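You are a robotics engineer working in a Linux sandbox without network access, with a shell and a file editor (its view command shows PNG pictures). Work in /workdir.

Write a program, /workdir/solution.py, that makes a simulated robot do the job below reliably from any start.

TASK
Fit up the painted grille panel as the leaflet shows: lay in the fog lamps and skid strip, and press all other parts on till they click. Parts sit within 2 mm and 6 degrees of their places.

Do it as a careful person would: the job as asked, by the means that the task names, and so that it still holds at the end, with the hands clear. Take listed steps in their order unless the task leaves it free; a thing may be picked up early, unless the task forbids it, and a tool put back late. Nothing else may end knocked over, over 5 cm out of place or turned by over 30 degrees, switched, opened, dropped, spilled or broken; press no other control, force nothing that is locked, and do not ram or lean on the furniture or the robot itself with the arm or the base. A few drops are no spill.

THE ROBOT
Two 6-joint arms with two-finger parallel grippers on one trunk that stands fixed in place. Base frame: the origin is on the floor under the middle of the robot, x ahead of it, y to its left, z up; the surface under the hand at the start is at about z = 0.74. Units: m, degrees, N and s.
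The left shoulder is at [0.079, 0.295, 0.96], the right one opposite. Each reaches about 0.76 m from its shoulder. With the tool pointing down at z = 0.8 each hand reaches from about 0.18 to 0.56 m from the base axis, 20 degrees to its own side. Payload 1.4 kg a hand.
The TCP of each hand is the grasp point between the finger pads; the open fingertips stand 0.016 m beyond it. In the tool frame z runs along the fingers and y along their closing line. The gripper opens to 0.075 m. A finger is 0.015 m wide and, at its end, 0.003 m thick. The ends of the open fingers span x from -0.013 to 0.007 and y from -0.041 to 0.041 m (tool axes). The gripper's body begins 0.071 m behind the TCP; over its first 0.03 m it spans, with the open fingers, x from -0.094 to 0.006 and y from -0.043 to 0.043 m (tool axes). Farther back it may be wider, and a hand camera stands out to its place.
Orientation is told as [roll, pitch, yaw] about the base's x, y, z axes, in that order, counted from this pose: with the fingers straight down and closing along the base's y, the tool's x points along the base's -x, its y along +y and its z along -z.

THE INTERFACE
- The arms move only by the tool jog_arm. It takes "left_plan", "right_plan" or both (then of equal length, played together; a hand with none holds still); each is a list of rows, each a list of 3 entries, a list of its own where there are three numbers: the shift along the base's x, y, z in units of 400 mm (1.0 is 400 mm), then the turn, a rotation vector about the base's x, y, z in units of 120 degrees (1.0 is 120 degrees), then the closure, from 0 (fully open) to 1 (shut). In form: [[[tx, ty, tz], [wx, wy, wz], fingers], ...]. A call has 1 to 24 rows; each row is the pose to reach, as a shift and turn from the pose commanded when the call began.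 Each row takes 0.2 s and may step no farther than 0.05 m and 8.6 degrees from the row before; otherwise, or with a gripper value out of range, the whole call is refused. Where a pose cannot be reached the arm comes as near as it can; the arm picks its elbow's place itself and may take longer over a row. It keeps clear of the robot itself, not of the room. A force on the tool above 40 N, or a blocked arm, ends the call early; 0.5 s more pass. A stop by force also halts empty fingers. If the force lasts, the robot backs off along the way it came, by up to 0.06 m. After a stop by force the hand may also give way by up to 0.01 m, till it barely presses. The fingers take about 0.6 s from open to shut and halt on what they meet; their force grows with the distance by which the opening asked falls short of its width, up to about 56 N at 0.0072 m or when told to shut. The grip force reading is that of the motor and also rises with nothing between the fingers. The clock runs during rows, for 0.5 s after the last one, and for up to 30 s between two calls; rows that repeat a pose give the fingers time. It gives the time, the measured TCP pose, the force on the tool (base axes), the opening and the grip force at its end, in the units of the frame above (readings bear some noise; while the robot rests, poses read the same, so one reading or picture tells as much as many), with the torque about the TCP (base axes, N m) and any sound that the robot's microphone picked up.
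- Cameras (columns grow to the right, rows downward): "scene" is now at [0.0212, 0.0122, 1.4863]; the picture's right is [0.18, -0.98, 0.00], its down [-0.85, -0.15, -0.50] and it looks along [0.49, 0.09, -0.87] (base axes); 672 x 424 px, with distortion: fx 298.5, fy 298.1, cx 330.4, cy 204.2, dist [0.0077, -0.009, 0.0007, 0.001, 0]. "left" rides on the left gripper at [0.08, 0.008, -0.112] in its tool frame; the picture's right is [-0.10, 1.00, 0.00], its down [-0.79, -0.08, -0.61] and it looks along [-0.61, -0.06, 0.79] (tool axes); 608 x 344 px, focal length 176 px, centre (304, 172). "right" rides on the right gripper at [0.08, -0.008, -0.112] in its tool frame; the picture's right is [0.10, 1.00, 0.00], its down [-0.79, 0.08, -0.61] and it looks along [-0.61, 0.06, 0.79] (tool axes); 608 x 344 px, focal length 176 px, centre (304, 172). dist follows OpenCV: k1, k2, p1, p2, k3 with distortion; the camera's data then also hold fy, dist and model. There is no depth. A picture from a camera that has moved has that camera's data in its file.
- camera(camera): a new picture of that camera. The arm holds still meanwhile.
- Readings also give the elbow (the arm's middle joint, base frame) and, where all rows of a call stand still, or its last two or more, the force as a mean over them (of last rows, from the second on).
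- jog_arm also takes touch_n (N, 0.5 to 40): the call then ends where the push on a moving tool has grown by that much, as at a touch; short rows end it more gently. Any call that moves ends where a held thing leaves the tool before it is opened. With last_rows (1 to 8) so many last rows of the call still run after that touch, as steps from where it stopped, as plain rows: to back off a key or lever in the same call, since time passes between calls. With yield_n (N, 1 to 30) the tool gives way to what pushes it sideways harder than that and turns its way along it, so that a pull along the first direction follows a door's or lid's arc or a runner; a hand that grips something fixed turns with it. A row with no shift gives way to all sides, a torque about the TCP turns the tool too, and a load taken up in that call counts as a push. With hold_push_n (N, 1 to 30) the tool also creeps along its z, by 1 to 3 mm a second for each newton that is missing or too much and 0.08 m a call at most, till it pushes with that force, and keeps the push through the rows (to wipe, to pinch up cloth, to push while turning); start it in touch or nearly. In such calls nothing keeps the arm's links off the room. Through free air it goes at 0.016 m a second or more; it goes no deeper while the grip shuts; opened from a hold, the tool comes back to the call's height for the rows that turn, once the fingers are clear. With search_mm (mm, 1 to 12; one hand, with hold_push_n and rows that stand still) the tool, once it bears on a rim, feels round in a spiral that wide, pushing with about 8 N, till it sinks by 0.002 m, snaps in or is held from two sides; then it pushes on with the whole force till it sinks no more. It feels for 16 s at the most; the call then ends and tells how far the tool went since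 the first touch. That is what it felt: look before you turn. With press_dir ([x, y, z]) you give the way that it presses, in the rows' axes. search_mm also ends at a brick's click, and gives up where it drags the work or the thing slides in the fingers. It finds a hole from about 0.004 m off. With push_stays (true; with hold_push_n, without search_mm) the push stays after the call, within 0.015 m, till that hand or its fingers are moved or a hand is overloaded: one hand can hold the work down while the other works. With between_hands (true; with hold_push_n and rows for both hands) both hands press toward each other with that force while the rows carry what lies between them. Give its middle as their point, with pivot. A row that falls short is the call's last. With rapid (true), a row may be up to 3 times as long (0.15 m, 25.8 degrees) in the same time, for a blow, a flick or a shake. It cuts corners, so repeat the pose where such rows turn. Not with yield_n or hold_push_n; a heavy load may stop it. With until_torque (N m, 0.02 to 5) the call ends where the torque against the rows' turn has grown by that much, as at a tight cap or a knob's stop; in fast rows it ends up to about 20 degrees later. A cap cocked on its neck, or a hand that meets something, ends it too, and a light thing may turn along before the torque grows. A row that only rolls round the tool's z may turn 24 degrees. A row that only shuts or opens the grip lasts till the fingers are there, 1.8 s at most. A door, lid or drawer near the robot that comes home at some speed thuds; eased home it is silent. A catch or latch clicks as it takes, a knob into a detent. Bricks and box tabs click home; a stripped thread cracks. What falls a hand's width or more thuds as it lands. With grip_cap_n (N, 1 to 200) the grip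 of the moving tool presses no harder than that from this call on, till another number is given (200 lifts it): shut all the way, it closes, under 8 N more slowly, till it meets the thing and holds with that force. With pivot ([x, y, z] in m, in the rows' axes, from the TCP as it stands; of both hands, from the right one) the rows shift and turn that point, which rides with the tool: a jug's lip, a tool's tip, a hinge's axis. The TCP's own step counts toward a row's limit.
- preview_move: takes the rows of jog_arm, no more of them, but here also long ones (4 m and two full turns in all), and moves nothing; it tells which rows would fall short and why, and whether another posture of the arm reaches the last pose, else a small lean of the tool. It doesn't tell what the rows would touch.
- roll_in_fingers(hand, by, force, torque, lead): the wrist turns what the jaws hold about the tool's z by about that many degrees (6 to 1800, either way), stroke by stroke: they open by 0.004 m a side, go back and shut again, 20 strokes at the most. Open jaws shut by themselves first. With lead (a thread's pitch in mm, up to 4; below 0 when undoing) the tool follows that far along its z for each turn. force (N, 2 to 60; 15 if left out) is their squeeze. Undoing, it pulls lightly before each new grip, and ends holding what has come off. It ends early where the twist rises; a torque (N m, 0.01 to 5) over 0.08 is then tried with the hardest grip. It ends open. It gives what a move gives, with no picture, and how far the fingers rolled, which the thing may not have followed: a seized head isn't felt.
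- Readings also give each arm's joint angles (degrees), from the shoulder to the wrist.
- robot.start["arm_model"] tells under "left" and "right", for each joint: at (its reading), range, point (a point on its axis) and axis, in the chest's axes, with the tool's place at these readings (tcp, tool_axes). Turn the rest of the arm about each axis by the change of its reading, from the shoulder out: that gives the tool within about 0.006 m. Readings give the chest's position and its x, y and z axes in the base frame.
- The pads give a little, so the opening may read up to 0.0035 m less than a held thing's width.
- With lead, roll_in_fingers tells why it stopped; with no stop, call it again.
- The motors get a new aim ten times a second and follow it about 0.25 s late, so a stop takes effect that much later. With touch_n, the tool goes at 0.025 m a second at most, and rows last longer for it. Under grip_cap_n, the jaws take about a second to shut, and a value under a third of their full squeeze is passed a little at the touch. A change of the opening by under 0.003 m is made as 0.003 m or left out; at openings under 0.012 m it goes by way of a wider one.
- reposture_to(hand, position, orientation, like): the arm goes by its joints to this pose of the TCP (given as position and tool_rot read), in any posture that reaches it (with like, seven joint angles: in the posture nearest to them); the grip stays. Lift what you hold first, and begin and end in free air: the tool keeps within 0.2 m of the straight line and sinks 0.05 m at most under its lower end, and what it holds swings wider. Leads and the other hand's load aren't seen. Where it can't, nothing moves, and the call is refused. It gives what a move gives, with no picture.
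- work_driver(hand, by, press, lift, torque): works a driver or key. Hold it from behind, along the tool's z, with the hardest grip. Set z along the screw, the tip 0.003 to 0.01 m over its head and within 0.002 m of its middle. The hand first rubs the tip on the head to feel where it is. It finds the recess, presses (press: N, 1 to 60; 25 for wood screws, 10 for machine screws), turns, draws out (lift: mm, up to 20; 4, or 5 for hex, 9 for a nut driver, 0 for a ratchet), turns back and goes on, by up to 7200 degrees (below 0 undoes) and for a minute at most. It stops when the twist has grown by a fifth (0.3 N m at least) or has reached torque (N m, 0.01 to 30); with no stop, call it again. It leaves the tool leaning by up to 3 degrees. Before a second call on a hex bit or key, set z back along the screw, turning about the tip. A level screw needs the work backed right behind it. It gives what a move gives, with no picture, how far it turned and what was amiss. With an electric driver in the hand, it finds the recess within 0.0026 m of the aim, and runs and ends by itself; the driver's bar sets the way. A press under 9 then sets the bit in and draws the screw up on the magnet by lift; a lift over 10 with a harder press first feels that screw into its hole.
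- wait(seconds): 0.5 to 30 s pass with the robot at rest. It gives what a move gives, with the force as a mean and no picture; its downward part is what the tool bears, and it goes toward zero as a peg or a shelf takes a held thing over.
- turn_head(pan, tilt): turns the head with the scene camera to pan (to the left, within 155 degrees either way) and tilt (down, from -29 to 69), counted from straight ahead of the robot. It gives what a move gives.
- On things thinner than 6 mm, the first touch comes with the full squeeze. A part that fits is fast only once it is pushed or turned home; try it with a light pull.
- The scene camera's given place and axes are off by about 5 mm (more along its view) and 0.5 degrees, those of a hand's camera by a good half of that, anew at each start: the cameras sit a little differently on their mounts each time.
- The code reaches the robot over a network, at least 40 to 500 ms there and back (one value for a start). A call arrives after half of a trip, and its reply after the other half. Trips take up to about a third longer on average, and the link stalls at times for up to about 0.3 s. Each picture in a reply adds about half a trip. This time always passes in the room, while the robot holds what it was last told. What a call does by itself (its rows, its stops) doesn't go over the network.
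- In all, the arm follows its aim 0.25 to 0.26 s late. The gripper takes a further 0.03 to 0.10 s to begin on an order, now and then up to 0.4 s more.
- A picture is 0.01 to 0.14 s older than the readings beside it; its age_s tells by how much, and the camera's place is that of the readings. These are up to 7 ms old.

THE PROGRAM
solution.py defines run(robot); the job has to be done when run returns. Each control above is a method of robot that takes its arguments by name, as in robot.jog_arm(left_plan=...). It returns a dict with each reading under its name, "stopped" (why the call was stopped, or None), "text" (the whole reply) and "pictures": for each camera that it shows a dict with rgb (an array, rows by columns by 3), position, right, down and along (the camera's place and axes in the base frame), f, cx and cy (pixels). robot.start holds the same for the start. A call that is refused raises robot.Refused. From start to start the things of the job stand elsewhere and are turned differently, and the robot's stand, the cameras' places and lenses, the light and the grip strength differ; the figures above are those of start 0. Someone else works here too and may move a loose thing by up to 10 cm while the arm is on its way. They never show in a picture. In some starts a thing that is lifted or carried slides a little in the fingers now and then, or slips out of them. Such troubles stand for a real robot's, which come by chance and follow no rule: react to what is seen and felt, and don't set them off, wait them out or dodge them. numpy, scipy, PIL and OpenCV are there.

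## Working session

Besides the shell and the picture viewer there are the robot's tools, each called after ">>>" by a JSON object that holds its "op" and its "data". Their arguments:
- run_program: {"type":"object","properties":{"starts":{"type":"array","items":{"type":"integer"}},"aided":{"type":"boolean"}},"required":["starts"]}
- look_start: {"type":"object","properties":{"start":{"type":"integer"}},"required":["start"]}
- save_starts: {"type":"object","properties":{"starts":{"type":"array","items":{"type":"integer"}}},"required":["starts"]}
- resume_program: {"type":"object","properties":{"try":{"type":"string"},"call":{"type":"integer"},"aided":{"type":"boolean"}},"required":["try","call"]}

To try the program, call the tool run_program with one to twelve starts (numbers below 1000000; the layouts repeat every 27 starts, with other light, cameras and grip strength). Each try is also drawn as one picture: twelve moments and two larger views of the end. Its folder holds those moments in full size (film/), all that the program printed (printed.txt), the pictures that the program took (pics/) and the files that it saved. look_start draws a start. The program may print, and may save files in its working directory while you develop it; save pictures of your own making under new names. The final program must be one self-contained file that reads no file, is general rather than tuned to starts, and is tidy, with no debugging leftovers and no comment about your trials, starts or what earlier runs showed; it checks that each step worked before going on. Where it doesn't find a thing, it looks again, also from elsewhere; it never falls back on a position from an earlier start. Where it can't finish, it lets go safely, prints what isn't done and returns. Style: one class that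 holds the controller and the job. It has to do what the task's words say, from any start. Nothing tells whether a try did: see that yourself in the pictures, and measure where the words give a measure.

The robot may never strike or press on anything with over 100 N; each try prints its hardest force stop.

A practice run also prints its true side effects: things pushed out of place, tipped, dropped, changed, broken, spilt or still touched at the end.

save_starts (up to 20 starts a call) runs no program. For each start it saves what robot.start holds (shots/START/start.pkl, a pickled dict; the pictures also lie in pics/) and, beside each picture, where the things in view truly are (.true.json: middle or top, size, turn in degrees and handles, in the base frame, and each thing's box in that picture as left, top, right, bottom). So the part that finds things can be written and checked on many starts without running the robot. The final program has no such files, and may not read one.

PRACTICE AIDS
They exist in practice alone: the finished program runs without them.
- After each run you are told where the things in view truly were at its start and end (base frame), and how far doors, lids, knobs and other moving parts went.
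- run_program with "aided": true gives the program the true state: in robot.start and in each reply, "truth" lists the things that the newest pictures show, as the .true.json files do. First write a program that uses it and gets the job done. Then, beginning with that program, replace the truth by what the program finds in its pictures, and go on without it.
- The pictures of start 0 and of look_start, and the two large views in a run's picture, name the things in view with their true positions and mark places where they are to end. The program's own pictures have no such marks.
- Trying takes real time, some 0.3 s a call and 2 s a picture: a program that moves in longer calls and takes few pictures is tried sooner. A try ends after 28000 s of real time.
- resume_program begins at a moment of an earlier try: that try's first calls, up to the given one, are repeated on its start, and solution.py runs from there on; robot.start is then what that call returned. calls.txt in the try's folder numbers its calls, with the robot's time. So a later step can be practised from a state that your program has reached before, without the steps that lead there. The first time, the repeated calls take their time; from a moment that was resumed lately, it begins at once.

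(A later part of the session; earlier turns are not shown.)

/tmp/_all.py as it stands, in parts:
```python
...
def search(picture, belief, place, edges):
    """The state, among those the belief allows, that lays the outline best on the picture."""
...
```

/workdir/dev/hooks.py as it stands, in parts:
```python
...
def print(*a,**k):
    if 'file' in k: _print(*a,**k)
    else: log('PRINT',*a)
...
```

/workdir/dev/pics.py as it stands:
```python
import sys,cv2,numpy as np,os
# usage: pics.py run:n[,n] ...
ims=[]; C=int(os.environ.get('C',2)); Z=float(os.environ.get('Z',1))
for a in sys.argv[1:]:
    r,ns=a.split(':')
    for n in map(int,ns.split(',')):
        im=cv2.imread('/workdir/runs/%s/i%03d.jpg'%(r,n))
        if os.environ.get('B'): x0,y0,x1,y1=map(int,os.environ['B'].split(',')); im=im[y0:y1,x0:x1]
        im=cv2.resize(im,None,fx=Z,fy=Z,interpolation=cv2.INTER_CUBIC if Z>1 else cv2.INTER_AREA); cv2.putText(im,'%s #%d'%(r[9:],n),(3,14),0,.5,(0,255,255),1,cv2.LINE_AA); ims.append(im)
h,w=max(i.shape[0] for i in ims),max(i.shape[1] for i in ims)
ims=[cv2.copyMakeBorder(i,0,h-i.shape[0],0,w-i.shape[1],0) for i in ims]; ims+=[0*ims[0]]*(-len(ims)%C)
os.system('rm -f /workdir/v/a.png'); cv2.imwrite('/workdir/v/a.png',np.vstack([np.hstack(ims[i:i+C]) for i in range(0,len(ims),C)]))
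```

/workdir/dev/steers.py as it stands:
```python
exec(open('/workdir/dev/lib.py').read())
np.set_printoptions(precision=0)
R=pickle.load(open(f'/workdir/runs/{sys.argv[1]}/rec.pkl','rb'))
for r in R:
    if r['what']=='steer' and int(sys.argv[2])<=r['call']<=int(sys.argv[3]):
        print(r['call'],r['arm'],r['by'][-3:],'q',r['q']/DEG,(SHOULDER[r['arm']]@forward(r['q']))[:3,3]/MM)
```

>>> {"op": "run_program", "data": {"starts": [341,368,395,422,449,476,503,530,557,584], "aided": true}}

```text
start 341: the program ran to its end; ended at 234 s after 82 calls; force stops 0; side effects: none; picture: runs/037_start341/film.png
truly, at the start (base frame, m): fog lamp middle [0.328, 0.555, 0.758], turned 84.0 degrees; fog lamp middle [0.593, 0.334, 0.758], turned -137.0 degrees; skid strip middle [0.49, -0.37, 0.746], turned -174.0 degrees; longest chrome slat middle [0.298, 0.151, 0.747], turned -89.0 degrees; long chrome slat middle [0.34, 0.021, 0.747], turned -85.0 degrees; short chrome slat middle [0.262, -0.117, 0.747], turned -92.0 degrees; shortest chrome slat middle [0.357, 0.306, 0.747], turned -93.0 degrees; lamp ring middle [0.426, 0.369, 0.749], turned -143.0 degrees; lamp ring middle [0.54, 0.534, 0.749], turned 60.0 degrees; running lamp middle [0.364, 0.459, 0.749], turned -139.0 degrees; running lamp middle [0.429, 0.522, 0.749], turned -98.0 degrees; parking sensor middle [0.357, -0.182, 0.75], turned 148.0 degrees; parking sensor middle [0.443, -0.45, 0.75], turned 34.0 degrees; radar cover middle [0.45, -0.291, 0.748], turned 23.0 degrees; front camera middle [0.652, -0.159, 0.751], turned -12.0 degrees; towing eye cover middle [0.604, -0.253, 0.748], turned -176.0 degrees
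truly, at the end (base frame, m): fog lamp middle [0.328, 0.555, 0.758], turned 84.0 degrees; fog lamp middle [0.593, 0.334, 0.758], turned -137.0 degrees; skid strip middle [0.49, -0.37, 0.746], turned -174.0 degrees; longest chrome slat middle [0.298, 0.151, 0.747], turned -89.0 degrees; long chrome slat middle [0.34, 0.021, 0.747], turned -85.0 degrees; short chrome slat middle [0.262, -0.117, 0.747], turned -92.0 degrees; shortest chrome slat middle [0.357, 0.306, 0.747], turned -93.0 degrees; lamp ring middle [0.426, 0.369, 0.749], turned -143.0 degrees; lamp ring middle [0.54, 0.534, 0.749], turned 60.0 degrees; running lamp middle [0.364, 0.459, 0.749], turned -139.0 degrees; running lamp middle [0.429, 0.522, 0.749], turned -98.0 degrees; parking sensor middle [0.357, -0.182, 0.75], turned 148.0 degrees; parking sensor middle [0.443, -0.45, 0.75], turned 34.0 degrees; radar cover middle [0.45, -0.291, 0.748], turned 23.0 degrees; front camera middle [0.652, -0.159, 0.751], turned -12.0 degrees; towing eye cover middle [0.604, -0.253, 0.748], turned -176.0 degrees

start 368: the program ran to its end; ended at 210 s after 72 calls; force stops 0; side effects: none; picture: runs/037_start368/film.png
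truly, at the start (base frame, m): fog lamp middle [0.328, 0.555, 0.758], turned 84.0 degrees; fog lamp middle [0.593, 0.334, 0.758], turned -137.0 degrees; skid strip middle [0.49, -0.37, 0.746], turned -174.0 degrees; longest chrome slat middle [0.298, 0.151, 0.747], turned -89.0 degrees; long chrome slat middle [0.34, 0.021, 0.747], turned -85.0 degrees; short chrome slat middle [0.262, -0.117, 0.747], turned -92.0 degrees; shortest chrome slat middle [0.357, 0.306, 0.747], turned -93.0 degrees; lamp ring middle [0.426, 0.369, 0.749], turned -143.0 degrees; lamp ring middle [0.54, 0.534, 0.749], turned 60.0 degrees; running lamp middle [0.364, 0.459, 0.749], turned -139.0 degrees; running lamp middle [0.429, 0.522, 0.749], turned -98.0 degrees; parking sensor middle [0.357, -0.182, 0.75], turned 148.0 degrees; parking sensor middle [0.443, -0.45, 0.75], turned 34.0 degrees; radar cover middle [0.45, -0.291, 0.748], turned 23.0 degrees; front camera middle [0.652, -0.159, 0.751], turned -12.0 degrees; towing eye cover middle [0.604, -0.253, 0.748], turned -176.0 degrees
truly, at the end (base frame, m): fog lamp middle [0.328, 0.555, 0.758], turned 84.0 degrees; fog lamp middle [0.593, 0.334, 0.758], turned -137.0 degrees; skid strip middle [0.49, -0.37, 0.746], turned -174.0 degrees; longest chrome slat middle [0.298, 0.151, 0.747], turned -89.0 degrees; long chrome slat middle [0.34, 0.021, 0.747], turned -85.0 degrees; short chrome slat middle [0.262, -0.117, 0.747], turned -92.0 degrees; shortest chrome slat middle [0.357, 0.306, 0.747], turned -93.0 degrees; lamp ring middle [0.426, 0.369, 0.749], turned -143.0 degrees; lamp ring middle [0.54, 0.534, 0.749], turned 60.0 degrees; running lamp middle [0.364, 0.459, 0.749], turned -139.0 degrees; running lamp middle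 [0.429, 0.522, 0.749], turned -98.0 degrees; parking sensor middle [0.357, -0.182, 0.75], turned 148.0 degrees; parking sensor middle [0.443, -0.45, 0.75], turned 34.0 degrees; radar cover middle [0.45, -0.291, 0.748], turned 23.0 degrees; front camera middle [0.652, -0.159, 0.751], turned -12.0 degrees; towing eye cover middle [0.604, -0.253, 0.748], turned -176.0 degrees

start 395: the program ran to its end; ended at 254 s after 89 calls; force stops 0; side effects: none; picture: runs/037_start395/film.png
truly, at the start (base frame, m): fog lamp middle [0.328, 0.555, 0.758], turned 84.0 degrees; fog lamp middle [0.593, 0.334, 0.758], turned -137.0 degrees; skid strip middle [0.49, -0.37, 0.746], turned -174.0 degrees; longest chrome slat middle [0.298, 0.151, 0.747], turned -89.0 degrees; long chrome slat middle [0.34, 0.021, 0.747], turned -85.0 degrees; short chrome slat middle [0.262, -0.117, 0.747], turned -92.0 degrees; shortest chrome slat middle [0.357, 0.306, 0.747], turned -93.0 degrees; lamp ring middle [0.426, 0.369, 0.749], turned -143.0 degrees; lamp ring middle [0.54, 0.534, 0.749], turned 60.0 degrees; running lamp middle [0.364, 0.459, 0.749], turned -139.0 degrees; running lamp middle [0.429, 0.522, 0.749], turned -98.0 degrees; parking sensor middle [0.357, -0.182, 0.75], turned 148.0 degrees; parking sensor middle [0.443, -0.45, 0.75], turned 34.0 degrees; radar cover middle [0.45, -0.291, 0.748], turned 23.0 degrees; front camera middle [0.652, -0.159, 0.751], turned -12.0 degrees; towing eye cover middle [0.604, -0.253, 0.748], turned -176.0 degrees
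truly, at the end (base frame, m): fog lamp middle [0.328, 0.555, 0.758], turned 84.0 degrees; fog lamp middle [0.593, 0.334, 0.758], turned -137.0 degrees; skid strip middle [0.49, -0.37, 0.746], turned -174.0 degrees; longest chrome slat middle [0.298, 0.151, 0.747], turned -89.0 degrees; long chrome slat middle [0.34, 0.021, 0.747], turned -85.0 degrees; short chrome slat middle [0.262, -0.117, 0.747], turned -92.0 degrees; shortest chrome slat middle [0.357, 0.306, 0.747], turned -93.0 degrees; lamp ring middle [0.426, 0.369, 0.749], turned -143.0 degrees; lamp ring middle [0.54, 0.534, 0.749], turned 60.0 degrees; running lamp middle [0.364, 0.459, 0.749], turned -139.0 degrees; running lamp middle [0.429, 0.522, 0.749], turned -98.0 degrees; parking sensor middle [0.357, -0.182, 0.75], turned 148.0 degrees; parking sensor middle [0.443, -0.45, 0.75], turned 34.0 degrees; radar cover middle [0.45, -0.291, 0.748], turned 23.0 degrees; front camera middle [0.652, -0.159, 0.751], turned -12.0 degrees; towing eye cover middle [0.604, -0.253, 0.748], turned -176.0 degrees

start 422: the program ran to its end; ended at 218 s after 79 calls; force stops 0; side effects: none; picture: runs/037_start422/film.png
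truly, at the start (base frame, m): fog lamp middle [0.328, 0.555, 0.758], turned 84.0 degrees; fog lamp middle [0.593, 0.334, 0.758], turned -137.0 degrees; skid strip middle [0.49, -0.37, 0.746], turned -174.0 degrees; longest chrome slat middle [0.298, 0.151, 0.747], turned -89.0 degrees; long chrome slat middle [0.34, 0.021, 0.747], turned -85.0 degrees; short chrome slat middle [0.262, -0.117, 0.747], turned -92.0 degrees; shortest chrome slat middle [0.357, 0.306, 0.747], turned -93.0 degrees; lamp ring middle [0.426, 0.369, 0.749], turned -143.0 degrees; lamp ring middle [0.54, 0.534, 0.749], turned 60.0 degrees; running lamp middle [0.364, 0.459, 0.749], turned -139.0 degrees; running lamp middle [0.429, 0.522, 0.749], turned -98.0 degrees; parking sensor middle [0.357, -0.182, 0.75], turned 148.0 degrees; parking sensor middle [0.443, -0.45, 0.75], turned 34.0 degrees; radar cover middle [0.45, -0.291, 0.748], turned 23.0 degrees; front camera middle [0.652, -0.159, 0.751], turned -12.0 degrees; towing eye cover middle [0.604, -0.253, 0.748], turned -176.0 degrees
truly, at the end (base frame, m): fog lamp middle [0.328, 0.555, 0.758], turned 84.0 degrees; fog lamp middle [0.593, 0.334, 0.758], turned -137.0 degrees; skid strip middle [0.49, -0.37, 0.746], turned -174.0 degrees; longest chrome slat middle [0.298, 0.151, 0.747], turned -89.0 degrees; long chrome slat middle [0.34, 0.021, 0.747], turned -85.0 degrees; short chrome slat middle [0.262, -0.117, 0.747], turned -92.0 degrees; shortest chrome slat middle [0.357, 0.306, 0.747], turned -93.0 degrees; lamp ring middle [0.426, 0.369, 0.749], turned -143.0 degrees; lamp ring middle [0.54, 0.534, 0.749], turned 60.0 degrees; running lamp middle [0.364, 0.459, 0.749], turned -139.0 degrees; running lamp middle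 [0.429, 0.522, 0.749], turned -98.0 degrees; parking sensor middle [0.357, -0.182, 0.75], turned 148.0 degrees; parking sensor middle [0.443, -0.45, 0.75], turned 34.0 degrees; radar cover middle [0.45, -0.291, 0.748], turned 23.0 degrees; front camera middle [0.652, -0.159, 0.751], turned -12.0 degrees; towing eye cover middle [0.604, -0.253, 0.748], turned -176.0 degrees

start 449: the program ran to its end; ended at 201 s after 74 calls; force stops 0; side effects: none; picture: runs/037_start449/film.png
truly, at the start (base frame, m): fog lamp middle [0.327, 0.555, 0.758], turned 84.0 degrees; fog lamp middle [0.593, 0.334, 0.758], turned -137.0 degrees; skid strip middle [0.49, -0.37, 0.746], turned -174.0 degrees; longest chrome slat middle [0.298, 0.151, 0.747], turned -89.0 degrees; long chrome slat middle [0.34, 0.021, 0.747], turned -85.0 degrees; short chrome slat middle [0.262, -0.117, 0.747], turned -92.0 degrees; shortest chrome slat middle [0.357, 0.306, 0.747], turned -93.0 degrees; lamp ring middle [0.426, 0.369, 0.749], turned -143.0 degrees; lamp ring middle [0.54, 0.534, 0.749], turned 60.0 degrees; running lamp middle [0.364, 0.459, 0.749], turned -139.0 degrees; running lamp middle [0.429, 0.522, 0.749], turned -98.0 degrees; parking sensor middle [0.357, -0.182, 0.75], turned 148.0 degrees; parking sensor middle [0.444, -0.45, 0.75], turned 34.0 degrees; radar cover middle [0.45, -0.291, 0.748], turned 23.0 degrees; front camera middle [0.652, -0.159, 0.751], turned -12.0 degrees; towing eye cover middle [0.604, -0.253, 0.748], turned -176.0 degrees
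truly, at the end (base frame, m): fog lamp middle [0.327, 0.555, 0.758], turned 84.0 degrees; fog lamp middle [0.593, 0.334, 0.758], turned -137.0 degrees; skid strip middle [0.49, -0.37, 0.746], turned -174.0 degrees; longest chrome slat middle [0.298, 0.151, 0.747], turned -89.0 degrees; long chrome slat middle [0.34, 0.021, 0.747], turned -85.0 degrees; short chrome slat middle [0.262, -0.117, 0.747], turned -92.0 degrees; shortest chrome slat middle [0.357, 0.306, 0.747], turned -93.0 degrees; lamp ring middle [0.426, 0.369, 0.749], turned -143.0 degrees; lamp ring middle [0.54, 0.534, 0.749], turned 60.0 degrees; running lamp middle [0.364, 0.459, 0.749], turned -139.0 degrees; running lamp middle [0.429, 0.522, 0.749], turned -98.0 degrees; parking sensor middle [0.357, -0.182, 0.75], turned 148.0 degrees; parking sensor middle [0.444, -0.45, 0.75], turned 34.0 degrees; radar cover middle [0.45, -0.291, 0.748], turned 23.0 degrees; front camera middle [0.652, -0.159, 0.751], turned -12.0 degrees; towing eye cover middle [0.604, -0.253, 0.748], turned -176.0 degrees

start 476: the program ran to its end; ended at 228 s after 78 calls; force stops 0; side effects: none; picture: runs/037_start476/film.png
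truly, at the start (base frame, m): fog lamp middle [0.328, 0.555, 0.758], turned 84.0 degrees; fog lamp middle [0.593, 0.334, 0.758], turned -137.0 degrees; skid strip middle [0.49, -0.37, 0.746], turned -174.0 degrees; longest chrome slat middle [0.298, 0.151, 0.747], turned -89.0 degrees; long chrome slat middle [0.34, 0.021, 0.747], turned -85.0 degrees; short chrome slat middle [0.262, -0.117, 0.747], turned -92.0 degrees; shortest chrome slat middle [0.357, 0.306, 0.747], turned -93.0 degrees; lamp ring middle [0.426, 0.369, 0.749], turned -143.0 degrees; lamp ring middle [0.54, 0.534, 0.749], turned 60.0 degrees; running lamp middle [0.364, 0.459, 0.749], turned -139.0 degrees; running lamp middle [0.429, 0.522, 0.749], turned -98.0 degrees; parking sensor middle [0.357, -0.182, 0.75], turned 148.0 degrees; parking sensor middle [0.443, -0.45, 0.75], turned 34.0 degrees; radar cover middle [0.45, -0.291, 0.748], turned 23.0 degrees; front camera middle [0.652, -0.159, 0.751], turned -12.0 degrees; towing eye cover middle [0.604, -0.253, 0.748], turned -176.0 degrees
truly, at the end (base frame, m): fog lamp middle [0.328, 0.555, 0.758], turned 84.0 degrees; fog lamp middle [0.593, 0.334, 0.758], turned -137.0 degrees; skid strip middle [0.49, -0.37, 0.746], turned -174.0 degrees; longest chrome slat middle [0.298, 0.151, 0.747], turned -89.0 degrees; long chrome slat middle [0.34, 0.021, 0.747], turned -85.0 degrees; short chrome slat middle [0.262, -0.117, 0.747], turned -92.0 degrees; shortest chrome slat middle [0.357, 0.306, 0.747], turned -93.0 degrees; lamp ring middle [0.426, 0.369, 0.749], turned -143.0 degrees; lamp ring middle [0.54, 0.534, 0.749], turned 60.0 degrees; running lamp middle [0.364, 0.459, 0.749], turned -139.0 degrees; running lamp middle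 [0.429, 0.522, 0.749], turned -98.0 degrees; parking sensor middle [0.357, -0.182, 0.75], turned 148.0 degrees; parking sensor middle [0.443, -0.45, 0.75], turned 34.0 degrees; radar cover middle [0.45, -0.291, 0.748], turned 23.0 degrees; front camera middle [0.652, -0.159, 0.751], turned -12.0 degrees; towing eye cover middle [0.604, -0.253, 0.748], turned -176.0 degrees

start 503: the program ran to its end; ended at 231 s after 77 calls; force stops 0; side effects: none; picture: runs/037_start503/film.png
truly, at the start (base frame, m): fog lamp middle [0.327, 0.555, 0.758], turned 84.0 degrees; fog lamp middle [0.593, 0.334, 0.758], turned -137.0 degrees; skid strip middle [0.49, -0.37, 0.746], turned -174.0 degrees; longest chrome slat middle [0.298, 0.151, 0.747], turned -89.0 degrees; long chrome slat middle [0.34, 0.021, 0.747], turned -85.0 degrees; short chrome slat middle [0.262, -0.117, 0.747], turned -92.0 degrees; shortest chrome slat middle [0.357, 0.306, 0.747], turned -93.0 degrees; lamp ring middle [0.426, 0.369, 0.749], turned -143.0 degrees; lamp ring middle [0.54, 0.534, 0.749], turned 60.0 degrees; running lamp middle [0.364, 0.459, 0.749], turned -139.0 degrees; running lamp middle [0.429, 0.522, 0.749], turned -98.0 degrees; parking sensor middle [0.357, -0.182, 0.75], turned 148.0 degrees; parking sensor middle [0.444, -0.45, 0.75], turned 34.0 degrees; radar cover middle [0.45, -0.291, 0.748], turned 23.0 degrees; front camera middle [0.652, -0.159, 0.751], turned -12.0 degrees; towing eye cover middle [0.604, -0.253, 0.748], turned -176.0 degrees
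truly, at the end (base frame, m): fog lamp middle [0.327, 0.555, 0.758], turned 84.0 degrees; fog lamp middle [0.593, 0.334, 0.758], turned -137.0 degrees; skid strip middle [0.49, -0.37, 0.746], turned -174.0 degrees; longest chrome slat middle [0.298, 0.151, 0.747], turned -89.0 degrees; long chrome slat middle [0.34, 0.021, 0.747], turned -85.0 degrees; short chrome slat middle [0.262, -0.117, 0.747], turned -92.0 degrees; shortest chrome slat middle [0.357, 0.306, 0.747], turned -93.0 degrees; lamp ring middle [0.426, 0.369, 0.749], turned -143.0 degrees; lamp ring middle [0.54, 0.534, 0.749], turned 60.0 degrees; running lamp middle [0.364, 0.459, 0.749], turned -139.0 degrees; running lamp middle [0.429, 0.522, 0.749], turned -98.0 degrees; parking sensor middle [0.357, -0.182, 0.75], turned 148.0 degrees; parking sensor middle [0.444, -0.45, 0.75], turned 34.0 degrees; radar cover middle [0.45, -0.291, 0.748], turned 23.0 degrees; front camera middle [0.652, -0.159, 0.751], turned -12.0 degrees; towing eye cover middle [0.604, -0.253, 0.748], turned -176.0 degrees

start 530: the program ran to its end; ended at 221 s after 80 calls; force stops 0; side effects: none; picture: runs/037_start530/film.png
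truly, at the start (base frame, m): fog lamp middle [0.327, 0.555, 0.758], turned 84.0 degrees; fog lamp middle [0.593, 0.334, 0.758], turned -137.0 degrees; skid strip middle [0.49, -0.37, 0.746], turned -174.0 degrees; longest chrome slat middle [0.298, 0.151, 0.747], turned -89.0 degrees; long chrome slat middle [0.34, 0.021, 0.747], turned -85.0 degrees; short chrome slat middle [0.262, -0.117, 0.747], turned -92.0 degrees; shortest chrome slat middle [0.357, 0.306, 0.747], turned -93.0 degrees; lamp ring middle [0.426, 0.369, 0.749], turned -143.0 degrees; lamp ring middle [0.54, 0.534, 0.749], turned 60.0 degrees; running lamp middle [0.364, 0.459, 0.749], turned -139.0 degrees; running lamp middle [0.429, 0.522, 0.749], turned -98.0 degrees; parking sensor middle [0.357, -0.182, 0.75], turned 148.0 degrees; parking sensor middle [0.444, -0.45, 0.75], turned 34.0 degrees; radar cover middle [0.45, -0.291, 0.748], turned 23.0 degrees; front camera middle [0.652, -0.159, 0.751], turned -12.0 degrees; towing eye cover middle [0.604, -0.253, 0.748], turned -176.0 degrees
truly, at the end (base frame, m): fog lamp middle [0.327, 0.555, 0.758], turned 84.0 degrees; fog lamp middle [0.593, 0.334, 0.758], turned -137.0 degrees; skid strip middle [0.49, -0.37, 0.746], turned -174.0 degrees; longest chrome slat middle [0.298, 0.151, 0.747], turned -89.0 degrees; long chrome slat middle [0.34, 0.021, 0.747], turned -85.0 degrees; short chrome slat middle [0.262, -0.117, 0.747], turned -92.0 degrees; shortest chrome slat middle [0.375, 0.246, 0.747], turned -93.0 degrees; lamp ring middle [0.426, 0.369, 0.749], turned -143.0 degrees; lamp ring middle [0.54, 0.534, 0.749], turned 60.0 degrees; running lamp middle [0.364, 0.459, 0.749], turned -139.0 degrees; running lamp middle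 [0.429, 0.522, 0.749], turned -98.0 degrees; parking sensor middle [0.357, -0.182, 0.75], turned 148.0 degrees; parking sensor middle [0.444, -0.45, 0.75], turned 34.0 degrees; radar cover middle [0.45, -0.291, 0.748], turned 23.0 degrees; front camera middle [0.652, -0.159, 0.751], turned -12.0 degrees; towing eye cover middle [0.604, -0.253, 0.748], turned -176.0 degrees

start 557: the program ran to its end; ended at 199 s after 76 calls; force stops 0; side effects: none; picture: runs/037_start557/film.png
truly, at the start (base frame, m): fog lamp middle [0.327, 0.555, 0.758], turned 84.0 degrees; fog lamp middle [0.593, 0.334, 0.758], turned -137.0 degrees; skid strip middle [0.49, -0.37, 0.746], turned -174.0 degrees; longest chrome slat middle [0.298, 0.151, 0.747], turned -89.0 degrees; long chrome slat middle [0.34, 0.021, 0.747], turned -85.0 degrees; short chrome slat middle [0.262, -0.117, 0.747], turned -92.0 degrees; shortest chrome slat middle [0.357, 0.306, 0.747], turned -93.0 degrees; lamp ring middle [0.426, 0.369, 0.749], turned -143.0 degrees; lamp ring middle [0.54, 0.534, 0.749], turned 60.0 degrees; running lamp middle [0.364, 0.459, 0.749], turned -139.0 degrees; running lamp middle [0.429, 0.522, 0.749], turned -98.0 degrees; parking sensor middle [0.357, -0.182, 0.75], turned 148.0 degrees; parking sensor middle [0.444, -0.45, 0.75], turned 34.0 degrees; radar cover middle [0.45, -0.291, 0.748], turned 23.0 degrees; front camera middle [0.652, -0.159, 0.751], turned -12.0 degrees; towing eye cover middle [0.604, -0.253, 0.748], turned -176.0 degrees
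truly, at the end (base frame, m): fog lamp middle [0.327, 0.555, 0.758], turned 84.0 degrees; fog lamp middle [0.593, 0.334, 0.758], turned -137.0 degrees; skid strip middle [0.49, -0.37, 0.746], turned -174.0 degrees; longest chrome slat middle [0.298, 0.151, 0.747], turned -89.0 degrees; long chrome slat middle [0.34, 0.021, 0.747], turned -85.0 degrees; short chrome slat middle [0.262, -0.117, 0.747], turned -92.0 degrees; shortest chrome slat middle [0.357, 0.306, 0.747], turned -93.0 degrees; lamp ring middle [0.426, 0.369, 0.749], turned -143.0 degrees; lamp ring middle [0.54, 0.534, 0.749], turned 60.0 degrees; running lamp middle [0.364, 0.459, 0.749], turned -139.0 degrees; running lamp middle [0.429, 0.522, 0.749], turned -98.0 degrees; parking sensor middle [0.357, -0.182, 0.75], turned 148.0 degrees; parking sensor middle [0.444, -0.45, 0.75], turned 34.0 degrees; radar cover middle [0.45, -0.291, 0.748], turned 23.0 degrees; front camera middle [0.652, -0.159, 0.751], turned -12.0 degrees; towing eye cover middle [0.604, -0.253, 0.748], turned -176.0 degrees

start 584: the program ran to its end; ended at 98 s after 33 calls; force stops 0; side effects: none; picture: runs/037_start584/film.png
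truly, at the start (base frame, m): fog lamp middle [0.328, 0.555, 0.758], turned 84.0 degrees; fog lamp middle [0.593, 0.334, 0.758], turned -137.0 degrees; skid strip middle [0.49, -0.37, 0.746], turned -174.0 degrees; longest chrome slat middle [0.298, 0.151, 0.747], turned -89.0 degrees; long chrome slat middle [0.34, 0.021, 0.747], turned -85.0 degrees; short chrome slat middle [0.262, -0.117, 0.747], turned -92.0 degrees; shortest chrome slat middle [0.357, 0.306, 0.747], turned -93.0 degrees; lamp ring middle [0.426, 0.369, 0.749], turned -143.0 degrees; lamp ring middle [0.54, 0.534, 0.749], turned 60.0 degrees; running lamp middle [0.364, 0.459, 0.749], turned -139.0 degrees; running lamp middle [0.429, 0.522, 0.749], turned -98.0 degrees; parking sensor middle [0.357, -0.182, 0.75], turned 148.0 degrees; parking sensor middle [0.443, -0.45, 0.75], turned 34.0 degrees; radar cover middle [0.45, -0.291, 0.748], turned 23.0 degrees; front camera middle [0.652, -0.159, 0.751], turned -12.0 degrees; towing eye cover middle [0.604, -0.253, 0.748], turned -176.0 degrees
truly, at the end (base frame, m): fog lamp middle [0.328, 0.555, 0.758], turned 84.0 degrees; fog lamp middle [0.593, 0.334, 0.758], turned -137.0 degrees; skid strip middle [0.49, -0.37, 0.746], turned -174.0 degrees; longest chrome slat middle [0.298, 0.151, 0.747], turned -89.0 degrees; long chrome slat middle [0.34, 0.021, 0.747], turned -85.0 degrees; short chrome slat middle [0.262, -0.117, 0.747], turned -92.0 degrees; shortest chrome slat middle [0.357, 0.306, 0.747], turned -93.0 degrees; lamp ring middle [0.426, 0.369, 0.749], turned -143.0 degrees; lamp ring middle [0.54, 0.534, 0.749], turned 60.0 degrees; running lamp middle [0.364, 0.459, 0.749], turned -139.0 degrees; running lamp middle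 [0.429, 0.522, 0.749], turned -98.0 degrees; parking sensor middle [0.357, -0.182, 0.75], turned 148.0 degrees; parking sensor middle [0.443, -0.45, 0.75], turned 34.0 degrees; radar cover middle [0.45, -0.291, 0.748], turned 23.0 degrees; front camera middle [0.652, -0.159, 0.751], turned -12.0 degrees; push rivet middle [0.365, -0.121, 0.746], turned 96.0 degrees
(1),j.arms)
                                      ~~~~~~~~~~~~^^^^^^^^^^^^^^^^^^^^^^^^^^^^^^^^^^^^^^^^^^^^^^^
  File "solution.py", line 1359, in view_spots
    arm, tool = plan_view(arms, self.room, spots, weights)
                ~~~~~~~~~^^^^^^^^^^^^^^^^^^^^^^^^^^^^^^^^^
  File "solution.py", line 667, in plan_view
    return best_pose(arms, costs, tools)
  File "solution.py", line 644, in best_pose
    raise RuntimeError("neither hand can get there")
RuntimeError: neither hand can get there
```

```bash
cd /workdir && for r in runs/037_*; do echo -n "${r#runs/037_start}: "; grep -E "PLAN|picked|PRINT|SHOVE|  parts" $r/log.txt | python3 -c "
import sys,re
o=[]
for l in sys.stdin:
    if '  parts' in l: o.append('far[%s]'%' '.join(re.findall(r'rivet\S*?\(0\.[678][^)]*\)',l))+'n%d'%l.count('rivet'))
    elif 'PLAN' in l: m=re.search(r'PLAN (\w+) \w+ cost (\S+) at \[[^\]]*\] (\[[^\]]*\])',l); o.append(' '.join(m.groups()))
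    elif 'picked' in l: o.append(re.search(r'gap \S+',l)[0])
    else: o.append(l[12:70].strip())
print(re.sub(' +',' ',' | '.join(o)))
"; done
```

```text
341: far[rivet(0.77,-0.26)]n4 | far[rivet(0.76,-0.26)]n4 | rivet 216 [ 19 -49 -30] | gap 15.6 | far[]n4
368: far[rivet(0.75,-0.26)]n4 | far[]n3 | rivet 50 [ 0 -1 -35] | gap 14.7 | far[]n3
395: far[rivet(0.76,-0.25)]n4 | rivet 233 [ 24 -44 -33] | PRINT Trouble: the fingers missed the push rivet. | rivet 52 [ 0 3 -38] | gap 14.8 | far[rivet(0.79,-0.29)]n4
422: far[rivet(0.76,-0.26)]n4 | far[rivet(0.76,-0.25)]n4 | rivet 229 [ 21 -48 -33] | gap 15.5 | far[]n4
449: far[rivet(0.76,-0.25)]n4 | far[]n3 | rivet 53 [ 0 3 -32] | gap 14.9 | far[]n3
476: far[rivet(0.76,-0.26)]n4 | far[rivet(0.76,-0.26)]n4 | rivet 217 [ 19 -49 -30] | gap 15.4 | far[]n4
503: far[rivet(0.75,-0.26)]n4 | far[rivet(0.75,-0.26)]n4 | rivet 240 [ 18 -48 -30] | gap 15.2 | far[]n4
530: far[rivet(0.76,-0.26)]n4 | far[rivet(0.76,-0.25)]n4 | rivet 213 [ 19 -48 -30] | gap 15.5 | far[]n4
557: far[rivet(0.76,-0.26)]n4 | rivet 231 [ 24 -45 -34] | gap 14.6 | far[]n4
584: far[]n3
```

```bash
cd /workdir && A=""; for s in 341 422 476 503 530 557 395; do r=037_start$s; l=$(awk '/PLAN rivet right cost 2/{on=1} on&&/ sight | felt /{print} on&&/picked|PRINT/{exit}' runs/$r/log.txt | sed -E 's/^ *[0-9]+ +[0-9.]+ +//; s/  +/ /g' | tr '\n' ' '); echo "$s $l"; n=$(echo "$l" | grep -oE "#[0-9]+" | tail -1 | tr -d '#'); A="$A $r:$n"; done; Z=2.6 C=4 B=240,105,360,200 python3 dev/pics.py $A 036_start1124:205; python3 dev/steers.py 037_start395 40 60 | cut -c1-120 | tail -9
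```

```text
341 sight #19 [18.9 2.2 22. -0.7 -0.1 -0.5]  
422 sight #19 [19.4 -0.2 17.2 1.3 -0.5 1.2]  
476 sight #19 [22.7 -1.3 16.4 0.6 0.2 -0. ]  felt 1.1 True sight #20 [ 3.4 -1.4 -2.6 0.9 0.5 0.2]  
503 sight #19 [20.8 2.6 21.3 1.5 -0.3 1.2]  
530 sight #19 [21.5 0.3 19.2 1. -0.3 0.8]  felt 1.0 True sight #20 [ 3.1 0.4 -1.4 -0.2 0.8 -0.6]  
557 sight #17 [17.1 2.4 21.1 1. -0.4 1. ]  
395 sight #17 [20.5 0.9 20.8 -0.8 0.7 -0.9]  felt 1.7 True sight #18 [ 2.8 3. -0.9 0.6 0.2 0.4]  
49 right ['pick', 'travel', 'cross'] q [  2.  77.  36.  18.  -1. -22.] [ 739. -257.  786.]
51 right ['straddle', 'settle', 'go'] q [  2.  80.  32.  19.   0. -22.] [ 740. -255.  776.]
52 right ['g', 'touch_down', 'go'] q [  3.  84.  29.  18.  -0. -22.] [ 744. -249.  759.]
54 right ['pick', 'settle', 'go'] q [  3.  84.  29.  18.  -1. -22.] [ 744. -248.  759.]
55 right ['pick', 'settle', 'go'] q [  3.  84.  29.  18.  -1. -22.] [ 745. -246.  758.]
56 right ['pick', 'settle', 'go'] q [  4.  84.  29.  18.  -2. -22.] [ 745. -245.  759.]
57 right ['pick', 'settle', 'go'] q [  4.  84.  29.  18.  -2. -22.] [ 745. -245.  759.]
58 right ['pick', 'settle', 'go'] q [  4.  84.  29.  18.  -2. -22.] [ 745. -245.  758.]
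59 right ['pick', 'settle', 'go'] q [  4.  84.  29.  18.  -2. -22.] [ 745. -245.  758.]
```

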